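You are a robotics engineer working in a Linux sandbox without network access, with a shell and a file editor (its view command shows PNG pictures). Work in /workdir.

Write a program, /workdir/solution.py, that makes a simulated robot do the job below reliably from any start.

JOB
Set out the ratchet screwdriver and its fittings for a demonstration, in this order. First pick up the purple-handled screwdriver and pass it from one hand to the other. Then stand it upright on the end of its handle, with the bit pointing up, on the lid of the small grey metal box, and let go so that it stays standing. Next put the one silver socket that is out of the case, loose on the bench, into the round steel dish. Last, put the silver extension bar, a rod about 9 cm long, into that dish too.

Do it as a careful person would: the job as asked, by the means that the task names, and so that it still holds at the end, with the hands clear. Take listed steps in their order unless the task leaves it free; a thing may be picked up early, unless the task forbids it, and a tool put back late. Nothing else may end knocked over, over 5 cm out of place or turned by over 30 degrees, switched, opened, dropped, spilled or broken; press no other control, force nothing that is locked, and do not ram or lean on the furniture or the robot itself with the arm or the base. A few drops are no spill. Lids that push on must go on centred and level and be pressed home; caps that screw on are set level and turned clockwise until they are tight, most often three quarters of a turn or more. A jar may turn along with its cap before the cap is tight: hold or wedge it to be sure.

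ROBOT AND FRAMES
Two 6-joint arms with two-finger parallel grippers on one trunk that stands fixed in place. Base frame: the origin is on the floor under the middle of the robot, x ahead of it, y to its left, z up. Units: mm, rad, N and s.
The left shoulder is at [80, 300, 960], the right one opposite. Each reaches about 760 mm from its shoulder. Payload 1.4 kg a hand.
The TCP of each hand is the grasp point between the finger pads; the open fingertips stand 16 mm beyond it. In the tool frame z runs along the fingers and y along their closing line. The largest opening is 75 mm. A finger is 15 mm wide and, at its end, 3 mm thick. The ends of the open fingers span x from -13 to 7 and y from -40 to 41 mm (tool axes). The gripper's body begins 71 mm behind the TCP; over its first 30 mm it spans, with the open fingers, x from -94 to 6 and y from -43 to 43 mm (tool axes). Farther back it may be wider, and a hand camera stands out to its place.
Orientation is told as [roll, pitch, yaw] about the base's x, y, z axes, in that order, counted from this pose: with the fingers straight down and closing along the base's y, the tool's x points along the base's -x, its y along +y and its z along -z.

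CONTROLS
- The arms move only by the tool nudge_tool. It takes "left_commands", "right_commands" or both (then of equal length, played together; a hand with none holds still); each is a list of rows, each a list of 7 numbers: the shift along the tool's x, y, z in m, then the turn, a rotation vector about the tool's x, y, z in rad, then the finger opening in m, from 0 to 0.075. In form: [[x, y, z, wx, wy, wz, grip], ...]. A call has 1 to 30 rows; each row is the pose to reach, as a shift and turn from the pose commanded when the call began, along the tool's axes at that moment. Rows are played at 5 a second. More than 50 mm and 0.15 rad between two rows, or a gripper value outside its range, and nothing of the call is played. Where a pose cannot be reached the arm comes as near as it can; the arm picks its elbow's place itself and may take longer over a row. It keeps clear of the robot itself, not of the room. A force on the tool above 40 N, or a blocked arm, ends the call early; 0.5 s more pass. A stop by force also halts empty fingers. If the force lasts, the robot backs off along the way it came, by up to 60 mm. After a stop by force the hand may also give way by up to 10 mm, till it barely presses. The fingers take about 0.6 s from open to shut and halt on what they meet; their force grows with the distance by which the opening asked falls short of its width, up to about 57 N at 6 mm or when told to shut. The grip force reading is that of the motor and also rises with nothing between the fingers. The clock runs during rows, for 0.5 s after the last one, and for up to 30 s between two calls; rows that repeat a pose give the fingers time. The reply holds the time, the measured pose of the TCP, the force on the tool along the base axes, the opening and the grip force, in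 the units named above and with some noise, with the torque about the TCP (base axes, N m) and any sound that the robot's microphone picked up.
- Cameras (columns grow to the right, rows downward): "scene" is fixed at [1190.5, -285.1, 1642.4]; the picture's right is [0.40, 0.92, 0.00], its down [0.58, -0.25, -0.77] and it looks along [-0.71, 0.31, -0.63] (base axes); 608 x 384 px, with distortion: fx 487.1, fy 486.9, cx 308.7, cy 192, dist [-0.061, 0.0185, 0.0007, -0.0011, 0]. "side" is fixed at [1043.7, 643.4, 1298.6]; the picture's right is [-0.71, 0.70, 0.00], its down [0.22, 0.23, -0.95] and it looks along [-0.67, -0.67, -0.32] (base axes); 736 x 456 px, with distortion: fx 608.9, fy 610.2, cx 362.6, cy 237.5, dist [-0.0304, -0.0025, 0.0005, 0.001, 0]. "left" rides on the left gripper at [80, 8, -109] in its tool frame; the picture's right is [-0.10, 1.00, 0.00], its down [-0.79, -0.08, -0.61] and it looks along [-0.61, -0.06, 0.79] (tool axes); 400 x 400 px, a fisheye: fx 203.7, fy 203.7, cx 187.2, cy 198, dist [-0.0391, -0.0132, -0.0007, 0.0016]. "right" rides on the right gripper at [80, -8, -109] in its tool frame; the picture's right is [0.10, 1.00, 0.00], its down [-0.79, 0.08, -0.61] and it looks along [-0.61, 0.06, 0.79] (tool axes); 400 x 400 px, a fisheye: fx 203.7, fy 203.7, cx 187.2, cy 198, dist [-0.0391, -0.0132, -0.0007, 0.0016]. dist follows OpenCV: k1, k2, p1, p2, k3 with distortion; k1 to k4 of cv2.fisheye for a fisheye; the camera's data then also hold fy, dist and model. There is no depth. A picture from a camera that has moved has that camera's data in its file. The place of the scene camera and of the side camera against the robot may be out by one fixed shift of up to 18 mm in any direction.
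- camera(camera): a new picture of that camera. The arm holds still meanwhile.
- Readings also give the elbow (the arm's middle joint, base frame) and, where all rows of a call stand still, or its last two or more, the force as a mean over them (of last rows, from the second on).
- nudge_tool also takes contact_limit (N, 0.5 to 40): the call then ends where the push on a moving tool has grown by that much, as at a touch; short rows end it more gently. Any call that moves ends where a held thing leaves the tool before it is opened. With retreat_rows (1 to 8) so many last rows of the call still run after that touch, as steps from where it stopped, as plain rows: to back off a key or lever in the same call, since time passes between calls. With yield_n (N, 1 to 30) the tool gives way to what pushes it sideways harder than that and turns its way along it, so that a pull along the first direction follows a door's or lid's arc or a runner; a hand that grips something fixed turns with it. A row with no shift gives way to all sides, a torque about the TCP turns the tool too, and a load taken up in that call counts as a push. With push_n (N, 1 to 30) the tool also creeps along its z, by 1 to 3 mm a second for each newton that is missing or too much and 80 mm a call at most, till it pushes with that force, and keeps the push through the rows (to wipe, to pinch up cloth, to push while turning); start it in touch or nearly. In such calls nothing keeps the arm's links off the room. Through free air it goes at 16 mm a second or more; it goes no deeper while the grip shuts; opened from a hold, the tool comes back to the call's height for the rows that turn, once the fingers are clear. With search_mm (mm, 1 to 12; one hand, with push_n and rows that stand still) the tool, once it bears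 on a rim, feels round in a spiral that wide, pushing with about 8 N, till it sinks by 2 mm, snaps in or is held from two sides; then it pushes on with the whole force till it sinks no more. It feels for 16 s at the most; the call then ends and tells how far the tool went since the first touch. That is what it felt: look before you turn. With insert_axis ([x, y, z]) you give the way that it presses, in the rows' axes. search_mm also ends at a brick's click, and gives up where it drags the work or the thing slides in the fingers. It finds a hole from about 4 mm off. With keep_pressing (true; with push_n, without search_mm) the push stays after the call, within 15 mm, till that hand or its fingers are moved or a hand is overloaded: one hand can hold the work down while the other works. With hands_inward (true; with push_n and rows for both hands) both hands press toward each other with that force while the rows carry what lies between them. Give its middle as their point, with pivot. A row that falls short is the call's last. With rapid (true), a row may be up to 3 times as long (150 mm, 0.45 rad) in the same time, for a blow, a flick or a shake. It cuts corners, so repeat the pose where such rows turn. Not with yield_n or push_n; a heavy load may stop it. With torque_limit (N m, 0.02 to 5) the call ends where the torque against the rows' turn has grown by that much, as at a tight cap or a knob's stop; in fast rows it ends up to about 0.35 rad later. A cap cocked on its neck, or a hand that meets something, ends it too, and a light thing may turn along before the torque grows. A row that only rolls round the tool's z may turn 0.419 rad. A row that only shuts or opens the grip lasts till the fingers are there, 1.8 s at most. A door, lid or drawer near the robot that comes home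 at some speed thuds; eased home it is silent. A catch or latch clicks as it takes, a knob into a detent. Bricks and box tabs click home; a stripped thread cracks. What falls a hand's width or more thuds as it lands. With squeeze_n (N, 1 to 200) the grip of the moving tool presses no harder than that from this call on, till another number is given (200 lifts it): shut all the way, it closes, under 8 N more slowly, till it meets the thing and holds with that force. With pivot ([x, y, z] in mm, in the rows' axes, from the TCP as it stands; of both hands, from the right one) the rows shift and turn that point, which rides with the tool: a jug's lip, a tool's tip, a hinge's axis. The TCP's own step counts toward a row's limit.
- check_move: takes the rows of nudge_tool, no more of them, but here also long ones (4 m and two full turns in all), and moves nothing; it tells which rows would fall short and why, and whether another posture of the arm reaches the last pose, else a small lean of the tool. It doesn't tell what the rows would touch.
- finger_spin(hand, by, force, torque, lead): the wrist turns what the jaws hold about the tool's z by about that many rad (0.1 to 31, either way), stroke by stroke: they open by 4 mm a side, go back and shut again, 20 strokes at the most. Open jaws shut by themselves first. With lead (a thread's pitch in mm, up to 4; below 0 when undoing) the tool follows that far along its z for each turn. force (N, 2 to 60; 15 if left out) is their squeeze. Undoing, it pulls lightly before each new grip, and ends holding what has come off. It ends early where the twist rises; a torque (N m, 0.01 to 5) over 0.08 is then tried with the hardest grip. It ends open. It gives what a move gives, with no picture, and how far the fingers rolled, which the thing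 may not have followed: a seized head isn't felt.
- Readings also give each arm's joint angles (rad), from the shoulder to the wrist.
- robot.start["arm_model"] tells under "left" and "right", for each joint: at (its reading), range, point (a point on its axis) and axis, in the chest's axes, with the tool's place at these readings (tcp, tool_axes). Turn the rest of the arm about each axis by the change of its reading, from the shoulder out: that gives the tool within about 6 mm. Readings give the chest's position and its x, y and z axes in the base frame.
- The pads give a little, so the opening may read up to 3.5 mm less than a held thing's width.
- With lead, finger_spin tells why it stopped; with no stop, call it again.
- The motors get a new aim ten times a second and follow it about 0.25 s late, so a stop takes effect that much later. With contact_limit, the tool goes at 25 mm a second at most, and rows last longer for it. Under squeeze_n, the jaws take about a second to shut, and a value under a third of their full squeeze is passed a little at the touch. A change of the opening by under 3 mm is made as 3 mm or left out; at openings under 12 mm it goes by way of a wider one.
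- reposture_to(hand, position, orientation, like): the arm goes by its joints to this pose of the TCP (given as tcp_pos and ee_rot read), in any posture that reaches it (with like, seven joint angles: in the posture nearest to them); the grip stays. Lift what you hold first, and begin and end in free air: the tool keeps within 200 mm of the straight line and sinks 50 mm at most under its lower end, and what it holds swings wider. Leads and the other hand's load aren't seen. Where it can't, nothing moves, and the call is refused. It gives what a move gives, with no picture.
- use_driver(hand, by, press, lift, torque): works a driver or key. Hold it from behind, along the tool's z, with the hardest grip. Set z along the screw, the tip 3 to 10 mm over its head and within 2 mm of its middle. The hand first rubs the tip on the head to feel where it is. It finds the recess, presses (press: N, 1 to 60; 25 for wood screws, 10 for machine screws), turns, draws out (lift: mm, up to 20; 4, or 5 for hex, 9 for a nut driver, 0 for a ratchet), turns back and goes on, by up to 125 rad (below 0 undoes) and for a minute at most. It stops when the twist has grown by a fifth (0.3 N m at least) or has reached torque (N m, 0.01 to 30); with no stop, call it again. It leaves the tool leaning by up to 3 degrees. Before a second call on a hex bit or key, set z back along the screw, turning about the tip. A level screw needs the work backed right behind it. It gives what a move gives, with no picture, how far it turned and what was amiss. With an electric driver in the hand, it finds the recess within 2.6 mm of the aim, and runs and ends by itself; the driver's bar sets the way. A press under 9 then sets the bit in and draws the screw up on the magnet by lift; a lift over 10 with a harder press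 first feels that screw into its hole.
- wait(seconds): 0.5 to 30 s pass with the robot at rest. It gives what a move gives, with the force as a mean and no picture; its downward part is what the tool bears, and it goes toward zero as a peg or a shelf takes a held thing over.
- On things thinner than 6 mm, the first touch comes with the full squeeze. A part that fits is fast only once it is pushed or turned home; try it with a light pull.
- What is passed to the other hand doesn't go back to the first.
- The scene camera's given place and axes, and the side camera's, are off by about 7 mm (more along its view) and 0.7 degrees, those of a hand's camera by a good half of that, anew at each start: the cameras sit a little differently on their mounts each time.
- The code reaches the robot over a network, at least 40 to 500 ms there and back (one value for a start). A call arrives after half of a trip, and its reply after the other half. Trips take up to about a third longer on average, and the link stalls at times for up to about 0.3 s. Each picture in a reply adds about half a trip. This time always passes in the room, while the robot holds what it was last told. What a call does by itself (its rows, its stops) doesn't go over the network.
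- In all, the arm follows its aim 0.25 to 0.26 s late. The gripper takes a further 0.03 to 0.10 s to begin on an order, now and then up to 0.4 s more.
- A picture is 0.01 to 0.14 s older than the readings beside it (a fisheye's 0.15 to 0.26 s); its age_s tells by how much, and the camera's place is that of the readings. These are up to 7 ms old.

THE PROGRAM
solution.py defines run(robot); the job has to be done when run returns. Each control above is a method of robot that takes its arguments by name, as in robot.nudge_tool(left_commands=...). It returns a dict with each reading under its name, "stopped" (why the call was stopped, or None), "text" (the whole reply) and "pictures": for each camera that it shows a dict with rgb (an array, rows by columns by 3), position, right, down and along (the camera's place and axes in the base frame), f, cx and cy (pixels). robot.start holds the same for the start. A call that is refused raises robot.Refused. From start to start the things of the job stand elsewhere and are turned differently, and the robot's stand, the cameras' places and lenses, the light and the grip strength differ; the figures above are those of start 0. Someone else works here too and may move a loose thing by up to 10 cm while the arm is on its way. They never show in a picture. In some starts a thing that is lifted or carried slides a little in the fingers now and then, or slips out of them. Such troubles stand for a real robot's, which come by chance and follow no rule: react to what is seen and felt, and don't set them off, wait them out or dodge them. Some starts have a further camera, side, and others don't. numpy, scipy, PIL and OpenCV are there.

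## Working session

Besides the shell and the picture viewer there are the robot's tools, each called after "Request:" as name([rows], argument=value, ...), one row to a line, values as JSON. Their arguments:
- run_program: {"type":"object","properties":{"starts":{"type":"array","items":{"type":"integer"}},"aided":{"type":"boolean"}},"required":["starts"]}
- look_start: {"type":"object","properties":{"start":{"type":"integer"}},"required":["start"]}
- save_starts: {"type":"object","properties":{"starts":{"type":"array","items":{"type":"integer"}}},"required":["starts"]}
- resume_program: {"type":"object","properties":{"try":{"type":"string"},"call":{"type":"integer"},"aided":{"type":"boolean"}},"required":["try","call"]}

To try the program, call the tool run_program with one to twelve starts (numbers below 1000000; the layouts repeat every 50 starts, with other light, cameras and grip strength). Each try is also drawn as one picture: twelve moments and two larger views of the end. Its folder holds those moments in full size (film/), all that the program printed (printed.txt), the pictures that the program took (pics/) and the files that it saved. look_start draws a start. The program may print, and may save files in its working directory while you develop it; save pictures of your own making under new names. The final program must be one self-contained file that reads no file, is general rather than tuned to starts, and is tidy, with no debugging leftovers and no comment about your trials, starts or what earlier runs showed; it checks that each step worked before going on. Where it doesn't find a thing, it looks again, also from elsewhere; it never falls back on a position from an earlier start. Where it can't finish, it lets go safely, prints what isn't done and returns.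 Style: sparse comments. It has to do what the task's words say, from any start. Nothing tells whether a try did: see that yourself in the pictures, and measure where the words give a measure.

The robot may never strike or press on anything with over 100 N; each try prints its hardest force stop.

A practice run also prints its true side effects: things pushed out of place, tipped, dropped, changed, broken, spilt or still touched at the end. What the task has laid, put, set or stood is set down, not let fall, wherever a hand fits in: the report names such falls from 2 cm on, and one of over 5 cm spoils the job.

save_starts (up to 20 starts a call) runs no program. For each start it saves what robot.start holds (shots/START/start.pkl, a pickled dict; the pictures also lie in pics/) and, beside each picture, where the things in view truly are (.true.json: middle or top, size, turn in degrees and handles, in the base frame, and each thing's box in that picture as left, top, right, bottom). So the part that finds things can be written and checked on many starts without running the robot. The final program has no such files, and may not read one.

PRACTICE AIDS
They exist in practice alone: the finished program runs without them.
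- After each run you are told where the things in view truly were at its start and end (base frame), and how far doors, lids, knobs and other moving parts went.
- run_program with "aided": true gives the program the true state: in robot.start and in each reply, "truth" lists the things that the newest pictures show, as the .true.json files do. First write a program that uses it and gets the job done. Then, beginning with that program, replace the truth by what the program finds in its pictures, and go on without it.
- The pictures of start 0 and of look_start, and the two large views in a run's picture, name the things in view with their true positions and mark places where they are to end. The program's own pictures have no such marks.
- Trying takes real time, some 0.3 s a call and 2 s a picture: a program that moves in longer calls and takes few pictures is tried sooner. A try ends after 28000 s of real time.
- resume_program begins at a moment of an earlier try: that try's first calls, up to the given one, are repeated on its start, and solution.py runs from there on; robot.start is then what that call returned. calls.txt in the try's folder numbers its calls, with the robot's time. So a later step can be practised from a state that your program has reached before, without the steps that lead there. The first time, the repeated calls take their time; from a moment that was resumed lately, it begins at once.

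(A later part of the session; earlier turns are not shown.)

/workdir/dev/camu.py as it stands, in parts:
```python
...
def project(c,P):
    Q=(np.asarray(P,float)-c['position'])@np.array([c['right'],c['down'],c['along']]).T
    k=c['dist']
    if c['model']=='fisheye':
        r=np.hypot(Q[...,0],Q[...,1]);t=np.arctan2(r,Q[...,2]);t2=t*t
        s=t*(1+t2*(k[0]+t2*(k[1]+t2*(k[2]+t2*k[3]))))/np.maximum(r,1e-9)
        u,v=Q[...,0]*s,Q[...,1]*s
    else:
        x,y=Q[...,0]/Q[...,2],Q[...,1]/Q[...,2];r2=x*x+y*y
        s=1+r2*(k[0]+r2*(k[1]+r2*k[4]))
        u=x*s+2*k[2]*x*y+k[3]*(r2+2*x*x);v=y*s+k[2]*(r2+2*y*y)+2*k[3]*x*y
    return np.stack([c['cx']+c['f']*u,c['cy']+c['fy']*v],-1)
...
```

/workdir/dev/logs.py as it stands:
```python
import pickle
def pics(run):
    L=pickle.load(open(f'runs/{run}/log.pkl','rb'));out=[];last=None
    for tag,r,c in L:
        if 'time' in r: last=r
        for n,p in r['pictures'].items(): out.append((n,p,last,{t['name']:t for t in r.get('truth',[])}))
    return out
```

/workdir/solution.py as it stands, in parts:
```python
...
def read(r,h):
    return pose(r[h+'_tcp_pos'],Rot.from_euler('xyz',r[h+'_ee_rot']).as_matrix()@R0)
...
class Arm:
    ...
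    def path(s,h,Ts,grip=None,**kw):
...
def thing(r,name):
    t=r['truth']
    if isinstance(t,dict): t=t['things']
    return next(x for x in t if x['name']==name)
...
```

View /tmp/m0.png

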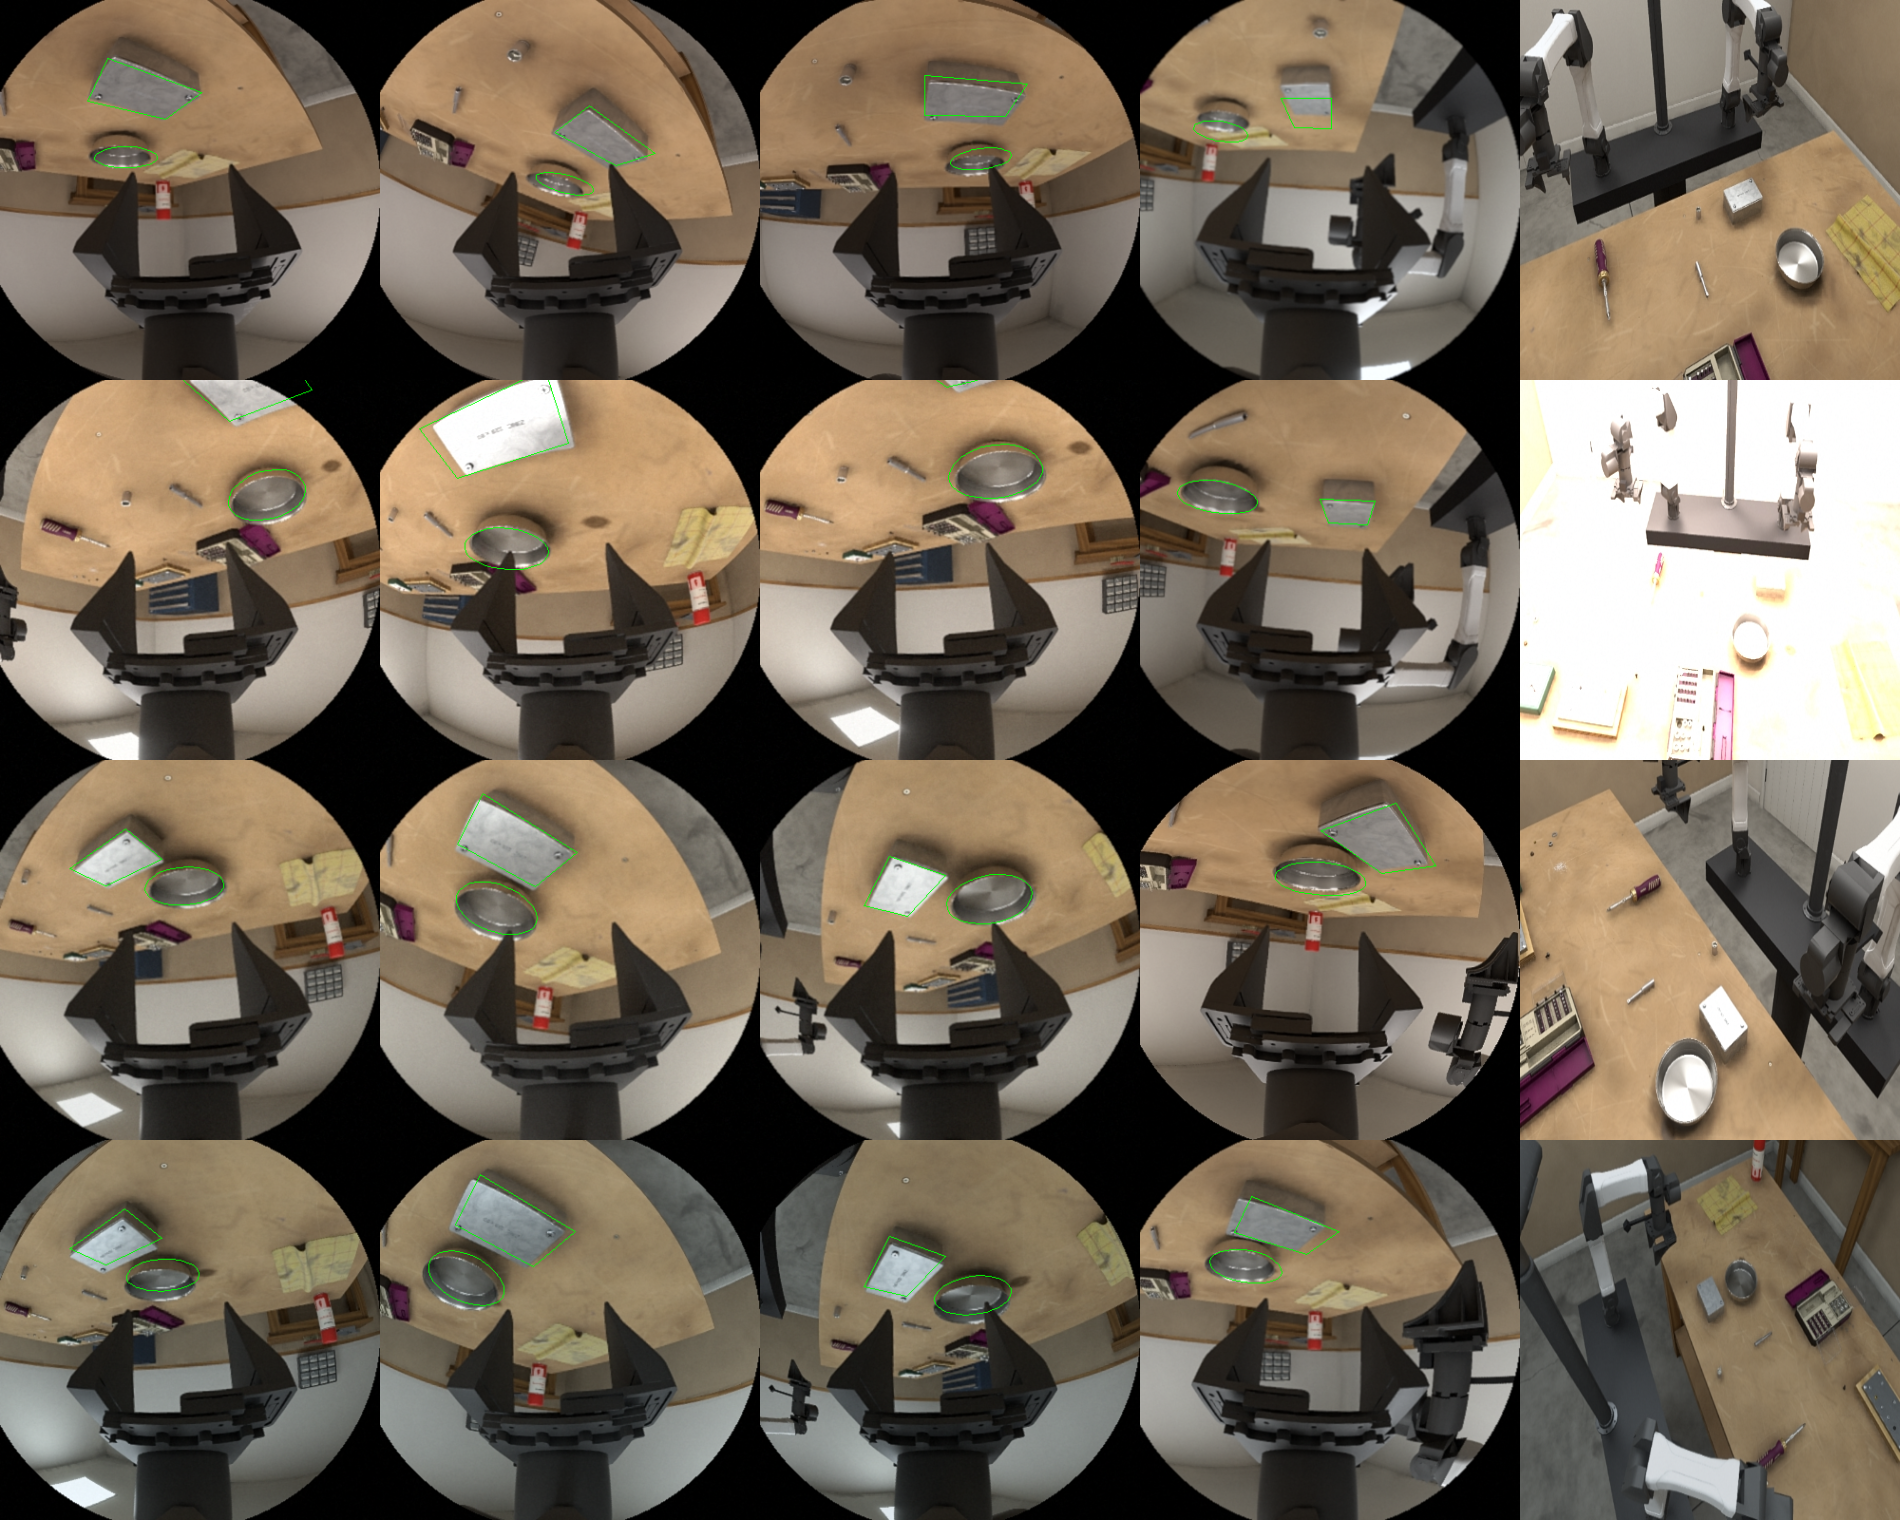

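```bash
cd /workdir
mkdir -p src && cat > src/00_head.py <<'E'
"""Pass the screwdriver between the hands, stand it on the box, and put the socket and the bar in the dish."""
import cv2
import numpy as np
from scipy.spatial.transform import Rotation

X, Y, Z = np.eye(3)
BENCH, LID, DISH_FLOOR, DISH_RIM = 900.0, 943.0, 913.0, 942.0
HANDS = ('left', 'right')


class Trouble(Exception):
    pass


# ---------------------------------------------------------------- geometry

def turn(vector):
    vector = np.asarray(vector, float)
    return Rotation.from_rotvec(vector.reshape(-1, 3)).as_matrix().reshape(vector.shape + (3,))


def about(axis, angle):
    return turn(np.asarray(angle, float)[..., None] * axis)


def pose(place, axes=np.eye(3)):
    place = np.asarray(place, float)
    T = np.zeros(np.broadcast_shapes(place.shape[:-1], axes.shape[:-2]) + (4, 4))
    T[..., :3, :3], T[..., :3, 3], T[..., 3, 3] = axes, place, 1
    return T


def apply(T, points):
    return points @ np.swapaxes(T[..., :3, :3], -1, -2) + T[..., None, :3, 3]


def shifted(T, step):
    return pose(T[..., :3, 3] + step, T[..., :3, :3])


def twisted(T, twist):
    return pose(T[..., :3, 3] + twist[..., :3], turn(twist[..., 3:]) @ T[..., :3, :3])


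def twist_to(A, B):
    return np.r_[B[:3, 3] - A[:3, 3], Rotation.from_matrix(B[:3, :3] @ A[:3, :3].T).as_rotvec()]


def unit(v):
    return v / np.maximum(np.linalg.norm(v, axis=-1, keepdims=True), 1e-9)


def skew(v):
    return np.cross(np.eye(3), v)


def aligning(a, b):
    axis = np.cross(a, b)
    return turn(unit(axis) * np.arctan2(np.linalg.norm(axis), a @ b))


def grid(*ranges):
    return [g.ravel().astype(float) for g in np.meshgrid(*ranges, indexing='ij')]


def lying(x, y, z, yaw, slope=0.0):
    """Pose of a round thing whose own z runs along the bench."""
    return pose([x, y, z], about(Z, yaw) @ about(Y, np.pi / 2 - slope))

E
cat > src/20_shapes.py <<'E'

# ---------------------------------------------------------------- shapes
# An outline is rows of: point, tangent, direction into the thing, colour expected there.

ANY, METAL, PURPLE = 0, 1, 2


def edge_rows(points, tangent, inward, colour):
    return np.hstack(np.broadcast_arrays(points, tangent, inward) + (np.full((len(points), 1), colour),))


def flanks(eye, profile, colour, step):
    """Both sides of the silhouette of a turned part, given as (height, radius) pairs."""
    heights, radii = np.array(profile, float).T
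    s = np.arange(heights[0], heights[-1] + 0.01, step)
    r = np.interp(s, heights, radii)
    slope = np.gradient(r, s)
    cos = (r + slope * (eye[2] - s)) / np.hypot(*eye[:2])
    s, r, slope, cos = (v[np.abs(cos) < 0.9] for v in (s, r, slope, cos))
    rows = []
    for side in (-1, 1):
        angle = np.arctan2(eye[1], eye[0]) + side * np.arccos(cos)
        out = np.c_[np.cos(angle), np.sin(angle), 0 * s]
        rows.append(edge_rows(out * r[:, None] + s[:, None] * Z, out * slope[:, None] + Z, -out, colour))
    return np.vstack(rows)


def ring(eye, height, radius, colour, count, arc=np.pi, facing=0.0, inward=None):
    angle = np.arctan2(eye[1], eye[0]) + facing + arc * np.linspace(-1, 1, count, endpoint=arc < np.pi)
    out = np.c_[np.cos(angle), np.sin(angle), 0 * angle]
    return edge_rows(out * radius + height * Z, np.cross(Z, out), -out if inward is None else inward, colour)


HANDLE = [(9, 14.8), (15, 15.7), (25, 16.4), (38, 16.7), (55, 16.2), (70, 14.7), (85, 13.6), (95, 14.4), (103, 16.5)]


def driver_outline(eye):
    return np.vstack([
        flanks(eye, HANDLE, PURPLE, 3), flanks(eye, [(111, 16), (119, 16)], ANY, 4),
        flanks(eye, [(130, 3.7), (178, 3.7)], ANY, 4), flanks(eye, [(184, 5), (205, 5)], ANY, 3),
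        ring(eye, 7.5, 14.5, PURPLE, 13, 1.0, inward=Z), ring(eye, 107.3, 16.8, PURPLE, 13, 1.0, inward=-Z)])


def socket_outline(eye):
    return np.vstack([flanks(eye, [(3, 8.8), (23, 8.8)], METAL, 2), ring(eye, 25, 8.8, METAL, 14, 1.4, np.pi),
                      ring(eye, 0, 8.8, METAL, 10, 1.1), ring(eye, 25, 6.9, ANY, 16)])


def bar_outline(eye):
    ends = [ring(eye, s, r, METAL, 8, 1.0, np.pi * (side * (eye[2] - s) > 0), -side * Z)
            for s, r, side in ((-44.5, 5.8, -1), (44.5, 4.0, 1))]
    return np.vstack([flanks(eye, [(-42, 6), (-4, 6)], METAL, 3), flanks(eye, [(3, 4.6), (42, 4.4)], METAL, 3)] + ends)


def dish_outline(eye):
    return np.vstack([ring(eye, 41.5, 76, METAL, 64), ring(eye, DISH_FLOOR - BENCH, 65, ANY, 14, 0.9, np.pi)])


def box_outline(eye):
    half, middle, rows = np.array([60, 40, 21.5]), 21.5 * Z, []
    for along, u, v in ((0, 1, 2), (1, 0, 2), (2, 0, 1)):
        for su, sv in ((-1, -1), (-1, 1), (1, -1), (1, 1)):
            faces = sum(s * (eye - middle)[k] > half[k] for k, s in ((u, su), (v, sv)))
            if faces == 1 or (faces == 2 and along < 2):
                out = su * np.eye(3)[u] + sv * np.eye(3)[v]
                run = np.arange(7 - half[along], half[along] - 6, 5)[:, None] * np.eye(3)[along]
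                corner = middle + out * (half - (1.2 if along == 2 else 0))
                rows.append(edge_rows(corner + run, np.eye(3)[along], -out, METAL if faces == 1 else ANY))
    return np.vstack(rows)


OUTLINES = dict(driver=driver_outline, socket=socket_outline, bar=bar_outline, dish=dish_outline, box=box_outline)

E
cat > src/30_view.py <<'E'

# ---------------------------------------------------------------- pictures

def sample(image, uv):
    flat = uv.reshape(-1, uv.shape[-2], 2).astype(np.float32)
    values = cv2.remap(image, flat, None, cv2.INTER_LINEAR, borderMode=cv2.BORDER_REPLICATE)
    return values.reshape(uv.shape[:-1] + image.shape[2:])


class View:
    def __init__(self, name, picture):
        self.name, self.lens = name, picture
        axes = np.array([picture['right'], picture['down'], picture['along']]).T
        self.stated = pose(picture['position'], Rotation.from_matrix(axes).as_matrix())
        self.camera = self.stated
        self.rgb = cv2.GaussianBlur(picture['rgb'].astype(np.float32), (0, 0), 0.6)
        r, g, b = np.log(self.rgb + 8).transpose(2, 0, 1)
        self.free = np.ones(g.shape, np.float32)
        if picture['model'] == 'fisheye':
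            v, u = np.indices(g.shape)
            self.free[np.hypot(u - picture['cx'], v - picture['cy']) > 207] = 0
        warm = r - b
        wood = (warm > 0.25) & (r > g) & (g > b) & (g > np.log(60)) & (self.rgb[..., 0] < 250)
        self.usable = wood.mean() > 0.04 or name in HANDS
        tan, tint = (np.median(warm[wood]), np.median((g - (r + b) / 2)[wood])) if wood.any() else (0.5, 0.0)
        metal = np.clip((tan - warm - 0.04) / 0.3, 0, 1)
        purple = np.clip((np.minimum(r, b + 0.1) - g + tint - 0.1) / 0.25, 0, 1)
        self.colours = np.dstack([0 * metal, metal * (1 - purple), purple]).astype(np.float32)

    @property
    def eye(self):
        return self.camera[:3, 3]

    def project(self, points):
        x, y, z = np.moveaxis((points - self.eye) @ self.camera[:3, :3], -1, 0)
        k = self.lens['dist']
        if self.lens['model'] == 'fisheye':
            r = np.maximum(np.hypot(x, y), 1e-9)
            t = np.minimum(np.arctan2(r, z), 1.5)
            scale = t * np.polyval([k[3], k[2], k[1], k[0], 1], t * t) / r
            u, v = x * scale, y * scale
        else:
            x, y = (np.clip(c / np.maximum(z, 1), -1.5, 1.5) for c in (x, y))
            r2 = x * x + y * y
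            scale = np.polyval([k[4], k[1], k[0], 1], r2)
            u = x * scale + 2 * k[2] * x * y + k[3] * (r2 + 2 * x * x)
            v = y * scale + 2 * k[3] * x * y + k[2] * (r2 + 2 * y * y)
        return np.stack([self.lens['cx'] + self.lens['f'] * u, self.lens['cy'] + self.lens['fy'] * v], -1)

    def shows(self, uv):
        inside = np.all((uv > 2) & (uv < np.array(self.free.shape[::-1]) - 3), -1)
        return inside & (sample(self.free, uv) > 0.9)

    def edges(self, uv, normal, colour, reach):
        """Place and weight of the edges that cross each normal, which points out of the thing."""
        steps = np.arange(-reach - 2.5, reach + 2.6, 0.5)
        line = uv[:, None] + steps[:, None] * normal[:, None]
        side = normal[:, None, ::-1] * [1, -1]
        rgb = sum(sample(self.rgb, line + k * side) for k in (-1, 0, 1)) / 3
        change = rgb[:, 2:] - rgb[:, :-2]
        mean = change.mean(-1)
        size = np.sqrt(mean ** 2 + 3 * ((change - mean[..., None]) ** 2).sum(-1))
        before, here, after = size[:, 3:-5], size[:, 4:-4], size[:, 5:-3]
        peak = (here > before) & (here >= after)
        place = steps[5:-5] + 0.25 * (before - after) / np.minimum(before - 2 * here + after, -1e-6) * peak
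        contrast = (here / (0.03 * rgb[:, 5:-5].mean(-1) + 1.5)) ** 2
        hue = sample(self.colours, line)[np.arange(len(uv)), :, colour]
        step = hue[:, 1:-9] - hue[:, 9:-1]
        match = np.choose(colour[:, None], [0.7, np.clip(0.5 + 1.5 * step, 0.15, 1), np.clip(0.1 + 2 * step, 0.05, 1)])
        return place, peak * match * contrast / (1 + contrast)

    def trace(self, outline, T):
        """Visible outline points with their normals, and how far a twist of T moves them along those."""
        rows = outline(apply(np.linalg.inv(T), self.eye[None])[0])
        points, tangent, inward = apply(T, rows[:, :3]), rows[:, 3:6] @ T[:3, :3].T, rows[:, 6:9] @ T[:3, :3].T
        uv = self.project(points)
        normal = unit(self.project(points + 0.1 * tangent) - uv)[:, ::-1] * [1, -1]
        normal *= np.where(((self.project(points + 0.1 * inward) - uv) * normal).sum(1) > 0, -1, 1)[:, None]
        slide = np.stack([((self.project(points + 0.1 * axis) - uv) * normal).sum(1) * 10 for axis in np.eye(3)], 1)
        seen = self.shows(uv)
        jacobian = np.hstack([slide, np.cross(points - T[:3, 3], slide)])
        return uv[seen], normal[seen], rows[seen, 9].astype(int), jacobian[seen], seen.mean()

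    def fit(self, outline, prior, spread, start=None, reaches=(7, 3, 2)):
        """Fit an outline to the picture's edges: its pose, the information gained, the share that matches."""
        rng = np.random.default_rng(0)
        firmness = np.linalg.inv(spread)
        T = prior if start is None else start
        for reach in reaches:
            uv, normal, colour, jacobian, share = self.trace(outline, T)
            if share < 0.35:
                return T, np.zeros((6, 6)), 0.0
            place, weight = self.edges(uv, normal, colour, reach)
            away, gain, twist = twist_to(prior, T), 25 / len(uv), np.zeros(6)
            if reach > 2:
                offsets = np.arange(-reach - 1, reach + 1.1, 0.5)
                table = (weight[:, None] * np.exp(-(place[:, None] - offsets[:, None]) ** 2 / 1.5)).max(-1)
                table[:, [0, -1]] = 0
                scatter = np.linalg.inv(firmness + jacobian.T @ jacobian / len(uv) * 12 / reach ** 2)
                for count in (2000, 600, 400, 300, 300):
                    tries = twist + rng.standard_normal((count, 6)) @ np.linalg.cholesky(scatter).T
                    cell = np.clip(np.rint((tries @ jacobian.T - offsets[0]) * 2), 0, len(offsets) - 1).astype(int)
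                    score = 3 * gain * table[np.arange(len(uv)), cell].sum(1)
                    score -= 0.5 * ((tries + away) @ firmness * (tries + away)).sum(1)
                    best = tries[np.argsort(-score)[:20]]
                    twist, scatter = best[0], 0.8 * np.cov(best.T) + 0.15 * scatter
            for width in (1.0, 0.8, 0.7, 0.7):
                moved = jacobian @ twist
                near = weight * np.exp(-0.5 * ((place - moved[:, None]) / width) ** 2)
                chosen = np.arange(len(uv)), near.argmax(1)
                weighted = jacobian * (near[chosen] * gain / 0.4 ** 2)[:, None]
                information = weighted.T @ jacobian
                twist = np.linalg.solve(information + firmness, weighted.T @ place[chosen] - firmness @ away)
            T = twisted(T, twist)
        return T, information, float(near[chosen].mean())

E
cat > dev/lib.py <<'E'
import glob,sys
sys.path.insert(0,'/workdir/dev')
for _f in sorted(glob.glob('/workdir/src/*.py')): exec(compile(open(_f).read(),_f,'exec'))
np.set_printoptions(precision=2,suppress=True,linewidth=170)
def draw(view,outline,T,im=None,k=2,col=(0,255,0)):
    if im is None: im=cv2.resize(view.lens['rgb'][:,:,::-1],None,fx=k,fy=k,interpolation=cv2.INTER_CUBIC)
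    for u in view.trace(outline,T)[0]: cv2.circle(im,tuple(((u+.5)*k-.5).round().astype(int)),1 if k>3 else 0,col,-1)
    return im
def sheet(ims,cols,path):
    ims=list(ims)
    while len(ims)%cols: ims.append(np.zeros_like(ims[0]))
    cv2.imwrite(path,np.vstack([np.hstack(ims[i:i+cols]) for i in range(0,len(ims),cols)]))
def truepose(name,T):
    n={'box':'die-cast box','dish':'steel parts dish','socket':'thirteen millimetre socket','bar':'extension bar','driver':'ratchet screwdriver'}[name]
    if n not in T: return None
    t=T[n];c=np.array(t['centre'])
    if name=='box': return pose([*c[:2],900],about(Z,np.radians(t['yaw'])))
    if name in('dish','socket'): return pose([*c[:2],900 if name=='dish' else t['foot_top_z'][0]])
    if name=='bar': return lying(*c,np.radians(t['yaw']+90),np.radians(90-t['tilt']))
    if 'cross-head bit' in T: d=unit(np.array(T['cross-head bit']['centre'])-c)
    elif 'ratchet collar' in T: d=unit(np.array(T['ratchet collar']['axis']))
    else: return None
    return pose(c-53.5*d,aligning(Z,d))
E
cat > /tmp/a.py <<'E'
import sys;sys.path.insert(0,'dev')
from lib import *
from logs import *
import time,pickle
ims=[];out=[]
for run in ['006_start0','006_start15','006_start9','006_start27']:
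    for i,(n,p,r,T) in enumerate(pics(run)[:-2]):
        v=View(n,p);B=truepose('box',T);D=truepose('dish',T)
        def both(eye):
            Dl=np.linalg.inv(B)@D
            d=dish_outline(apply(np.linalg.inv(Dl),eye[None])[0]);d[:,:3]=apply(Dl,d[:,:3]);d[:,3:6]=d[:,3:6]@Dl[:3,:3].T;d[:,6:9]=d[:,6:9]@Dl[:3,:3].T
            return np.vstack([box_outline(eye),d])
        A=np.eye(6);A[:3,3:]=-skew(B[:3,3]-v.eye)
        S=A@np.diag([8,8,8,.04,.04,.04])**2@A.T
        t=time.time();F,I,q=v.fit(both,B,S,reaches=(22,12,6,3,2));t=time.time()-t
        cam=B@np.linalg.inv(F)@v.stated
        out.append((run,n,r,v.stated,cam,q,I,B,F))
        if i in(1,7,13,20,27):
            im=draw(v,both,F);cv2.putText(im,f'{q:.2f} {t:.2f}s',(5,25),0,.8,(0,0,255),2);ims.append(im[:450,50:700])
print(np.array([o[5] for o in out]).reshape(4,-1))
pickle.dump(out,open('/tmp/camfit.pkl','wb'))
sheet(ims[:9],3,'/tmp/m0.png')
E
python3 /tmp/a.py
```

```text
[[0.66 0.64 0.61 0.7  0.69 0.66 0.65 0.71 0.74 0.65 0.69 0.71 0.65 0.66 0.68 0.64 0.67 0.63 0.66 0.67 0.21 0.65 0.6  0.61 0.57 0.27 0.55 0.63 0.6  0.63 0.64 0.6  0.62
  0.65]
 [0.77 0.8  0.65 0.7  0.61 0.59 0.73 0.56 0.63 0.63 0.64 0.65 0.72 0.69 0.68 0.66 0.7  0.67 0.72 0.68 0.57 0.63 0.69 0.65 0.71 0.63 0.68 0.62 0.63 0.65 0.62 0.63 0.61
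  0.66]
 [0.64 0.61 0.61 0.64 0.7  0.66 0.68 0.72 0.67 0.69 0.73 0.66 0.63 0.61 0.64 0.65 0.65 0.62 0.65 0.63 0.67 0.71 0.66 0.68 0.66 0.72 0.69 0.63 0.66 0.68 0.71 0.67 0.7
  0.67]
 [0.66 0.63 0.66 0.68 0.7  0.7  0.69 0.74 0.7  0.72 0.7  0.71 0.65 0.62 0.64 0.59 0.65 0.68 0.68 0.67 0.65 0.71 0.63 0.64 0.68 0.64 0.67 0.61 0.64 0.69 0.69 0.65 0.65
  0.66]]
```

View /tmp/m0.png

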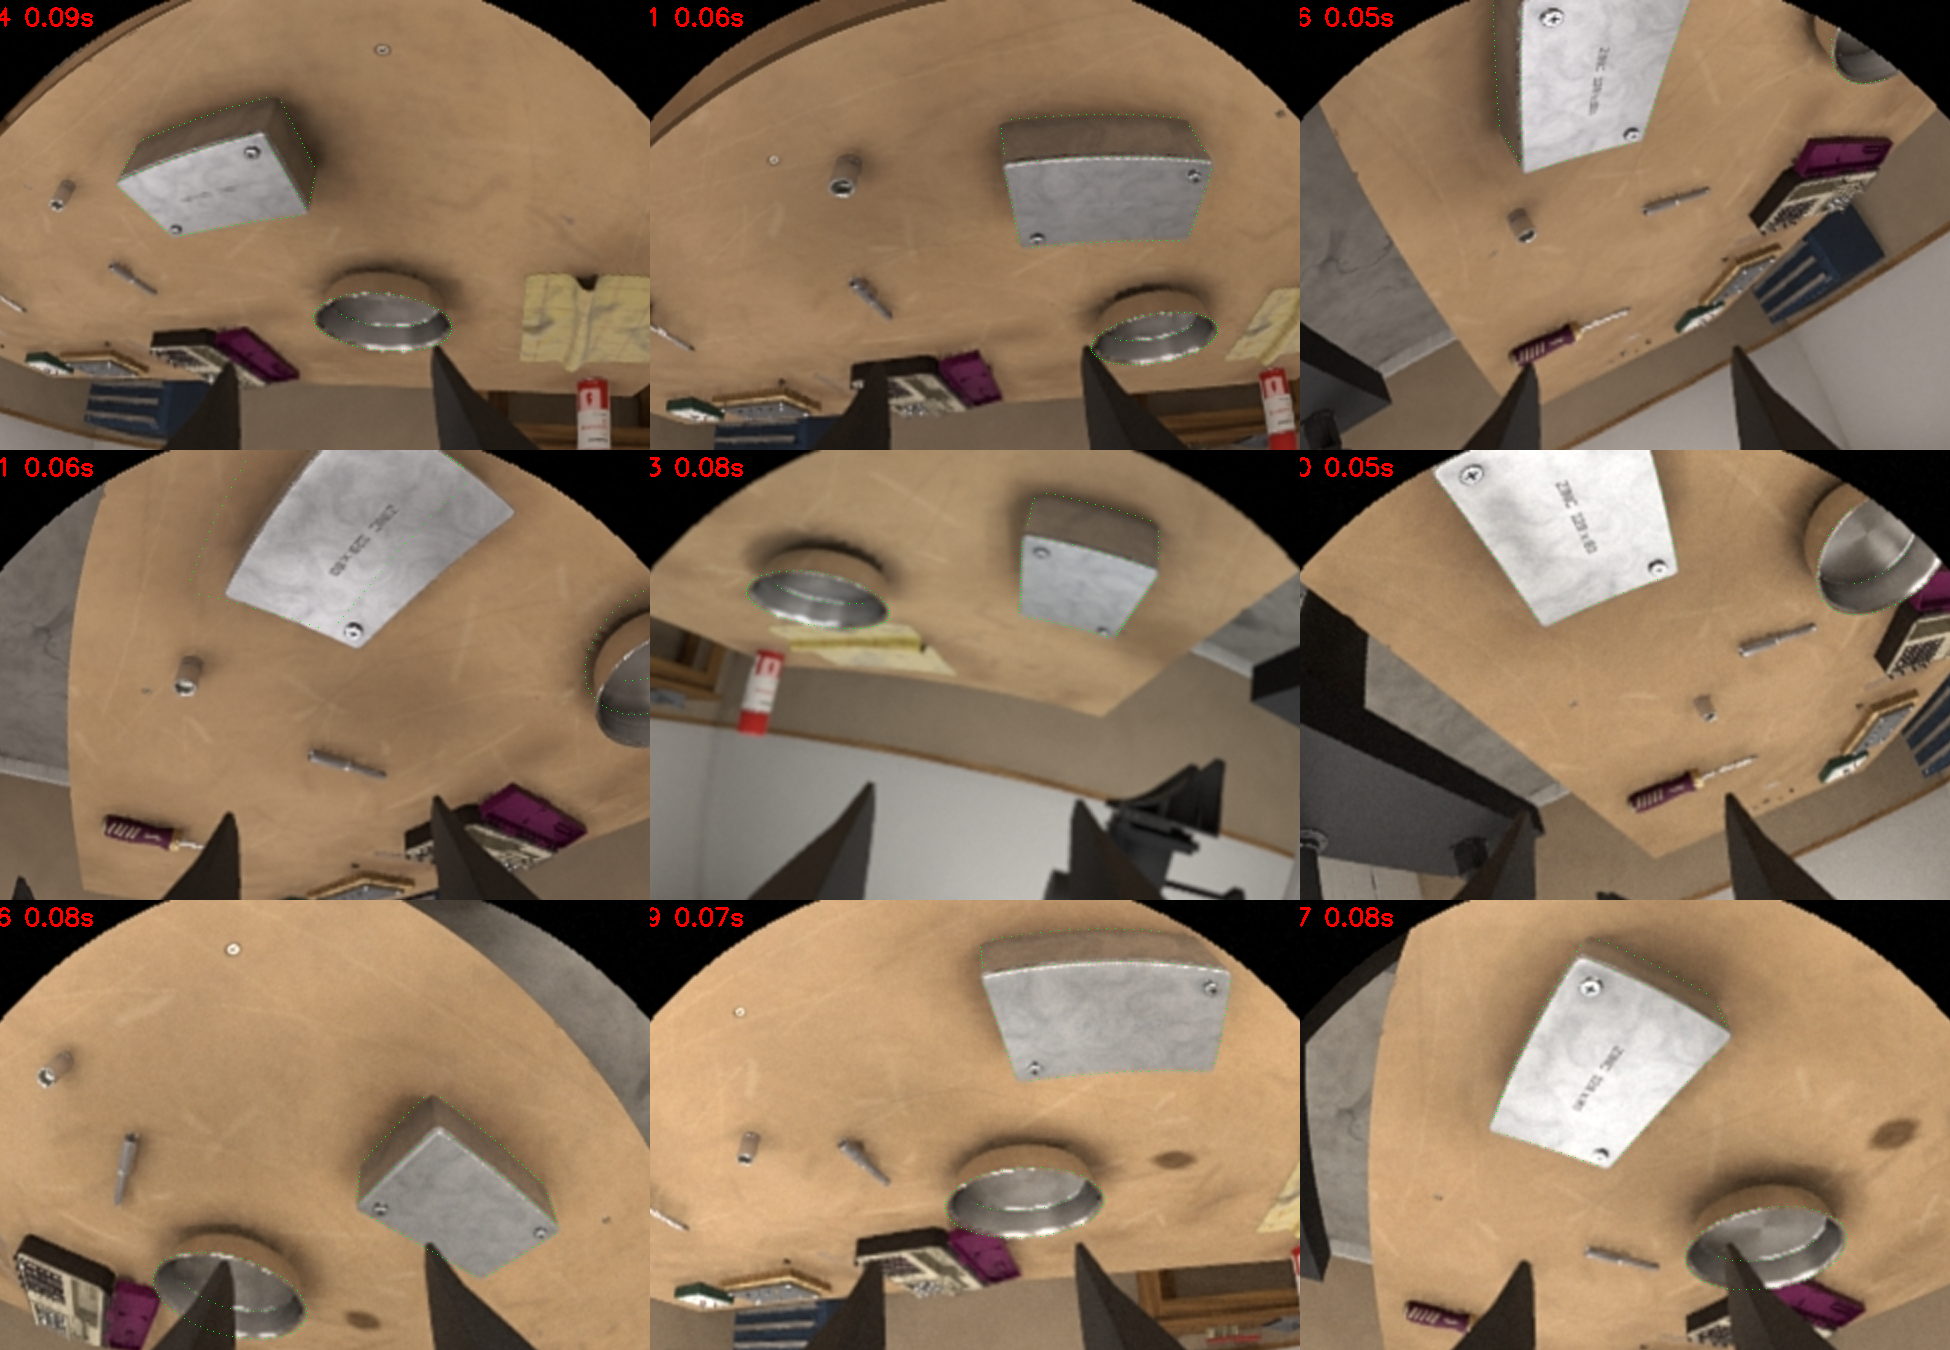

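```bash
cd /workdir; ls; wc -l src/* dev/*; ls runs; ls /tmp/camfit.pkl
```

```text
dev
pics
runs
shots
solution.py
src
start0
   69 src/00_head.py
   73 src/20_shapes.py
  116 src/30_view.py
   17 dev/camu.py
   22 dev/e1.py
   42 dev/e2.py
   19 dev/e3.py
   26 dev/e4.py
   65 dev/exp_common.py
   32 dev/kin0.py
   23 dev/lib.py
    7 dev/logs.py
   11 dev/mont.py
   72 dev/reach.py
  594 total
003_start0
004_start4
005_start4
006_start0
006_start15
006_start27
006_start9
/tmp/camfit.pkl
```

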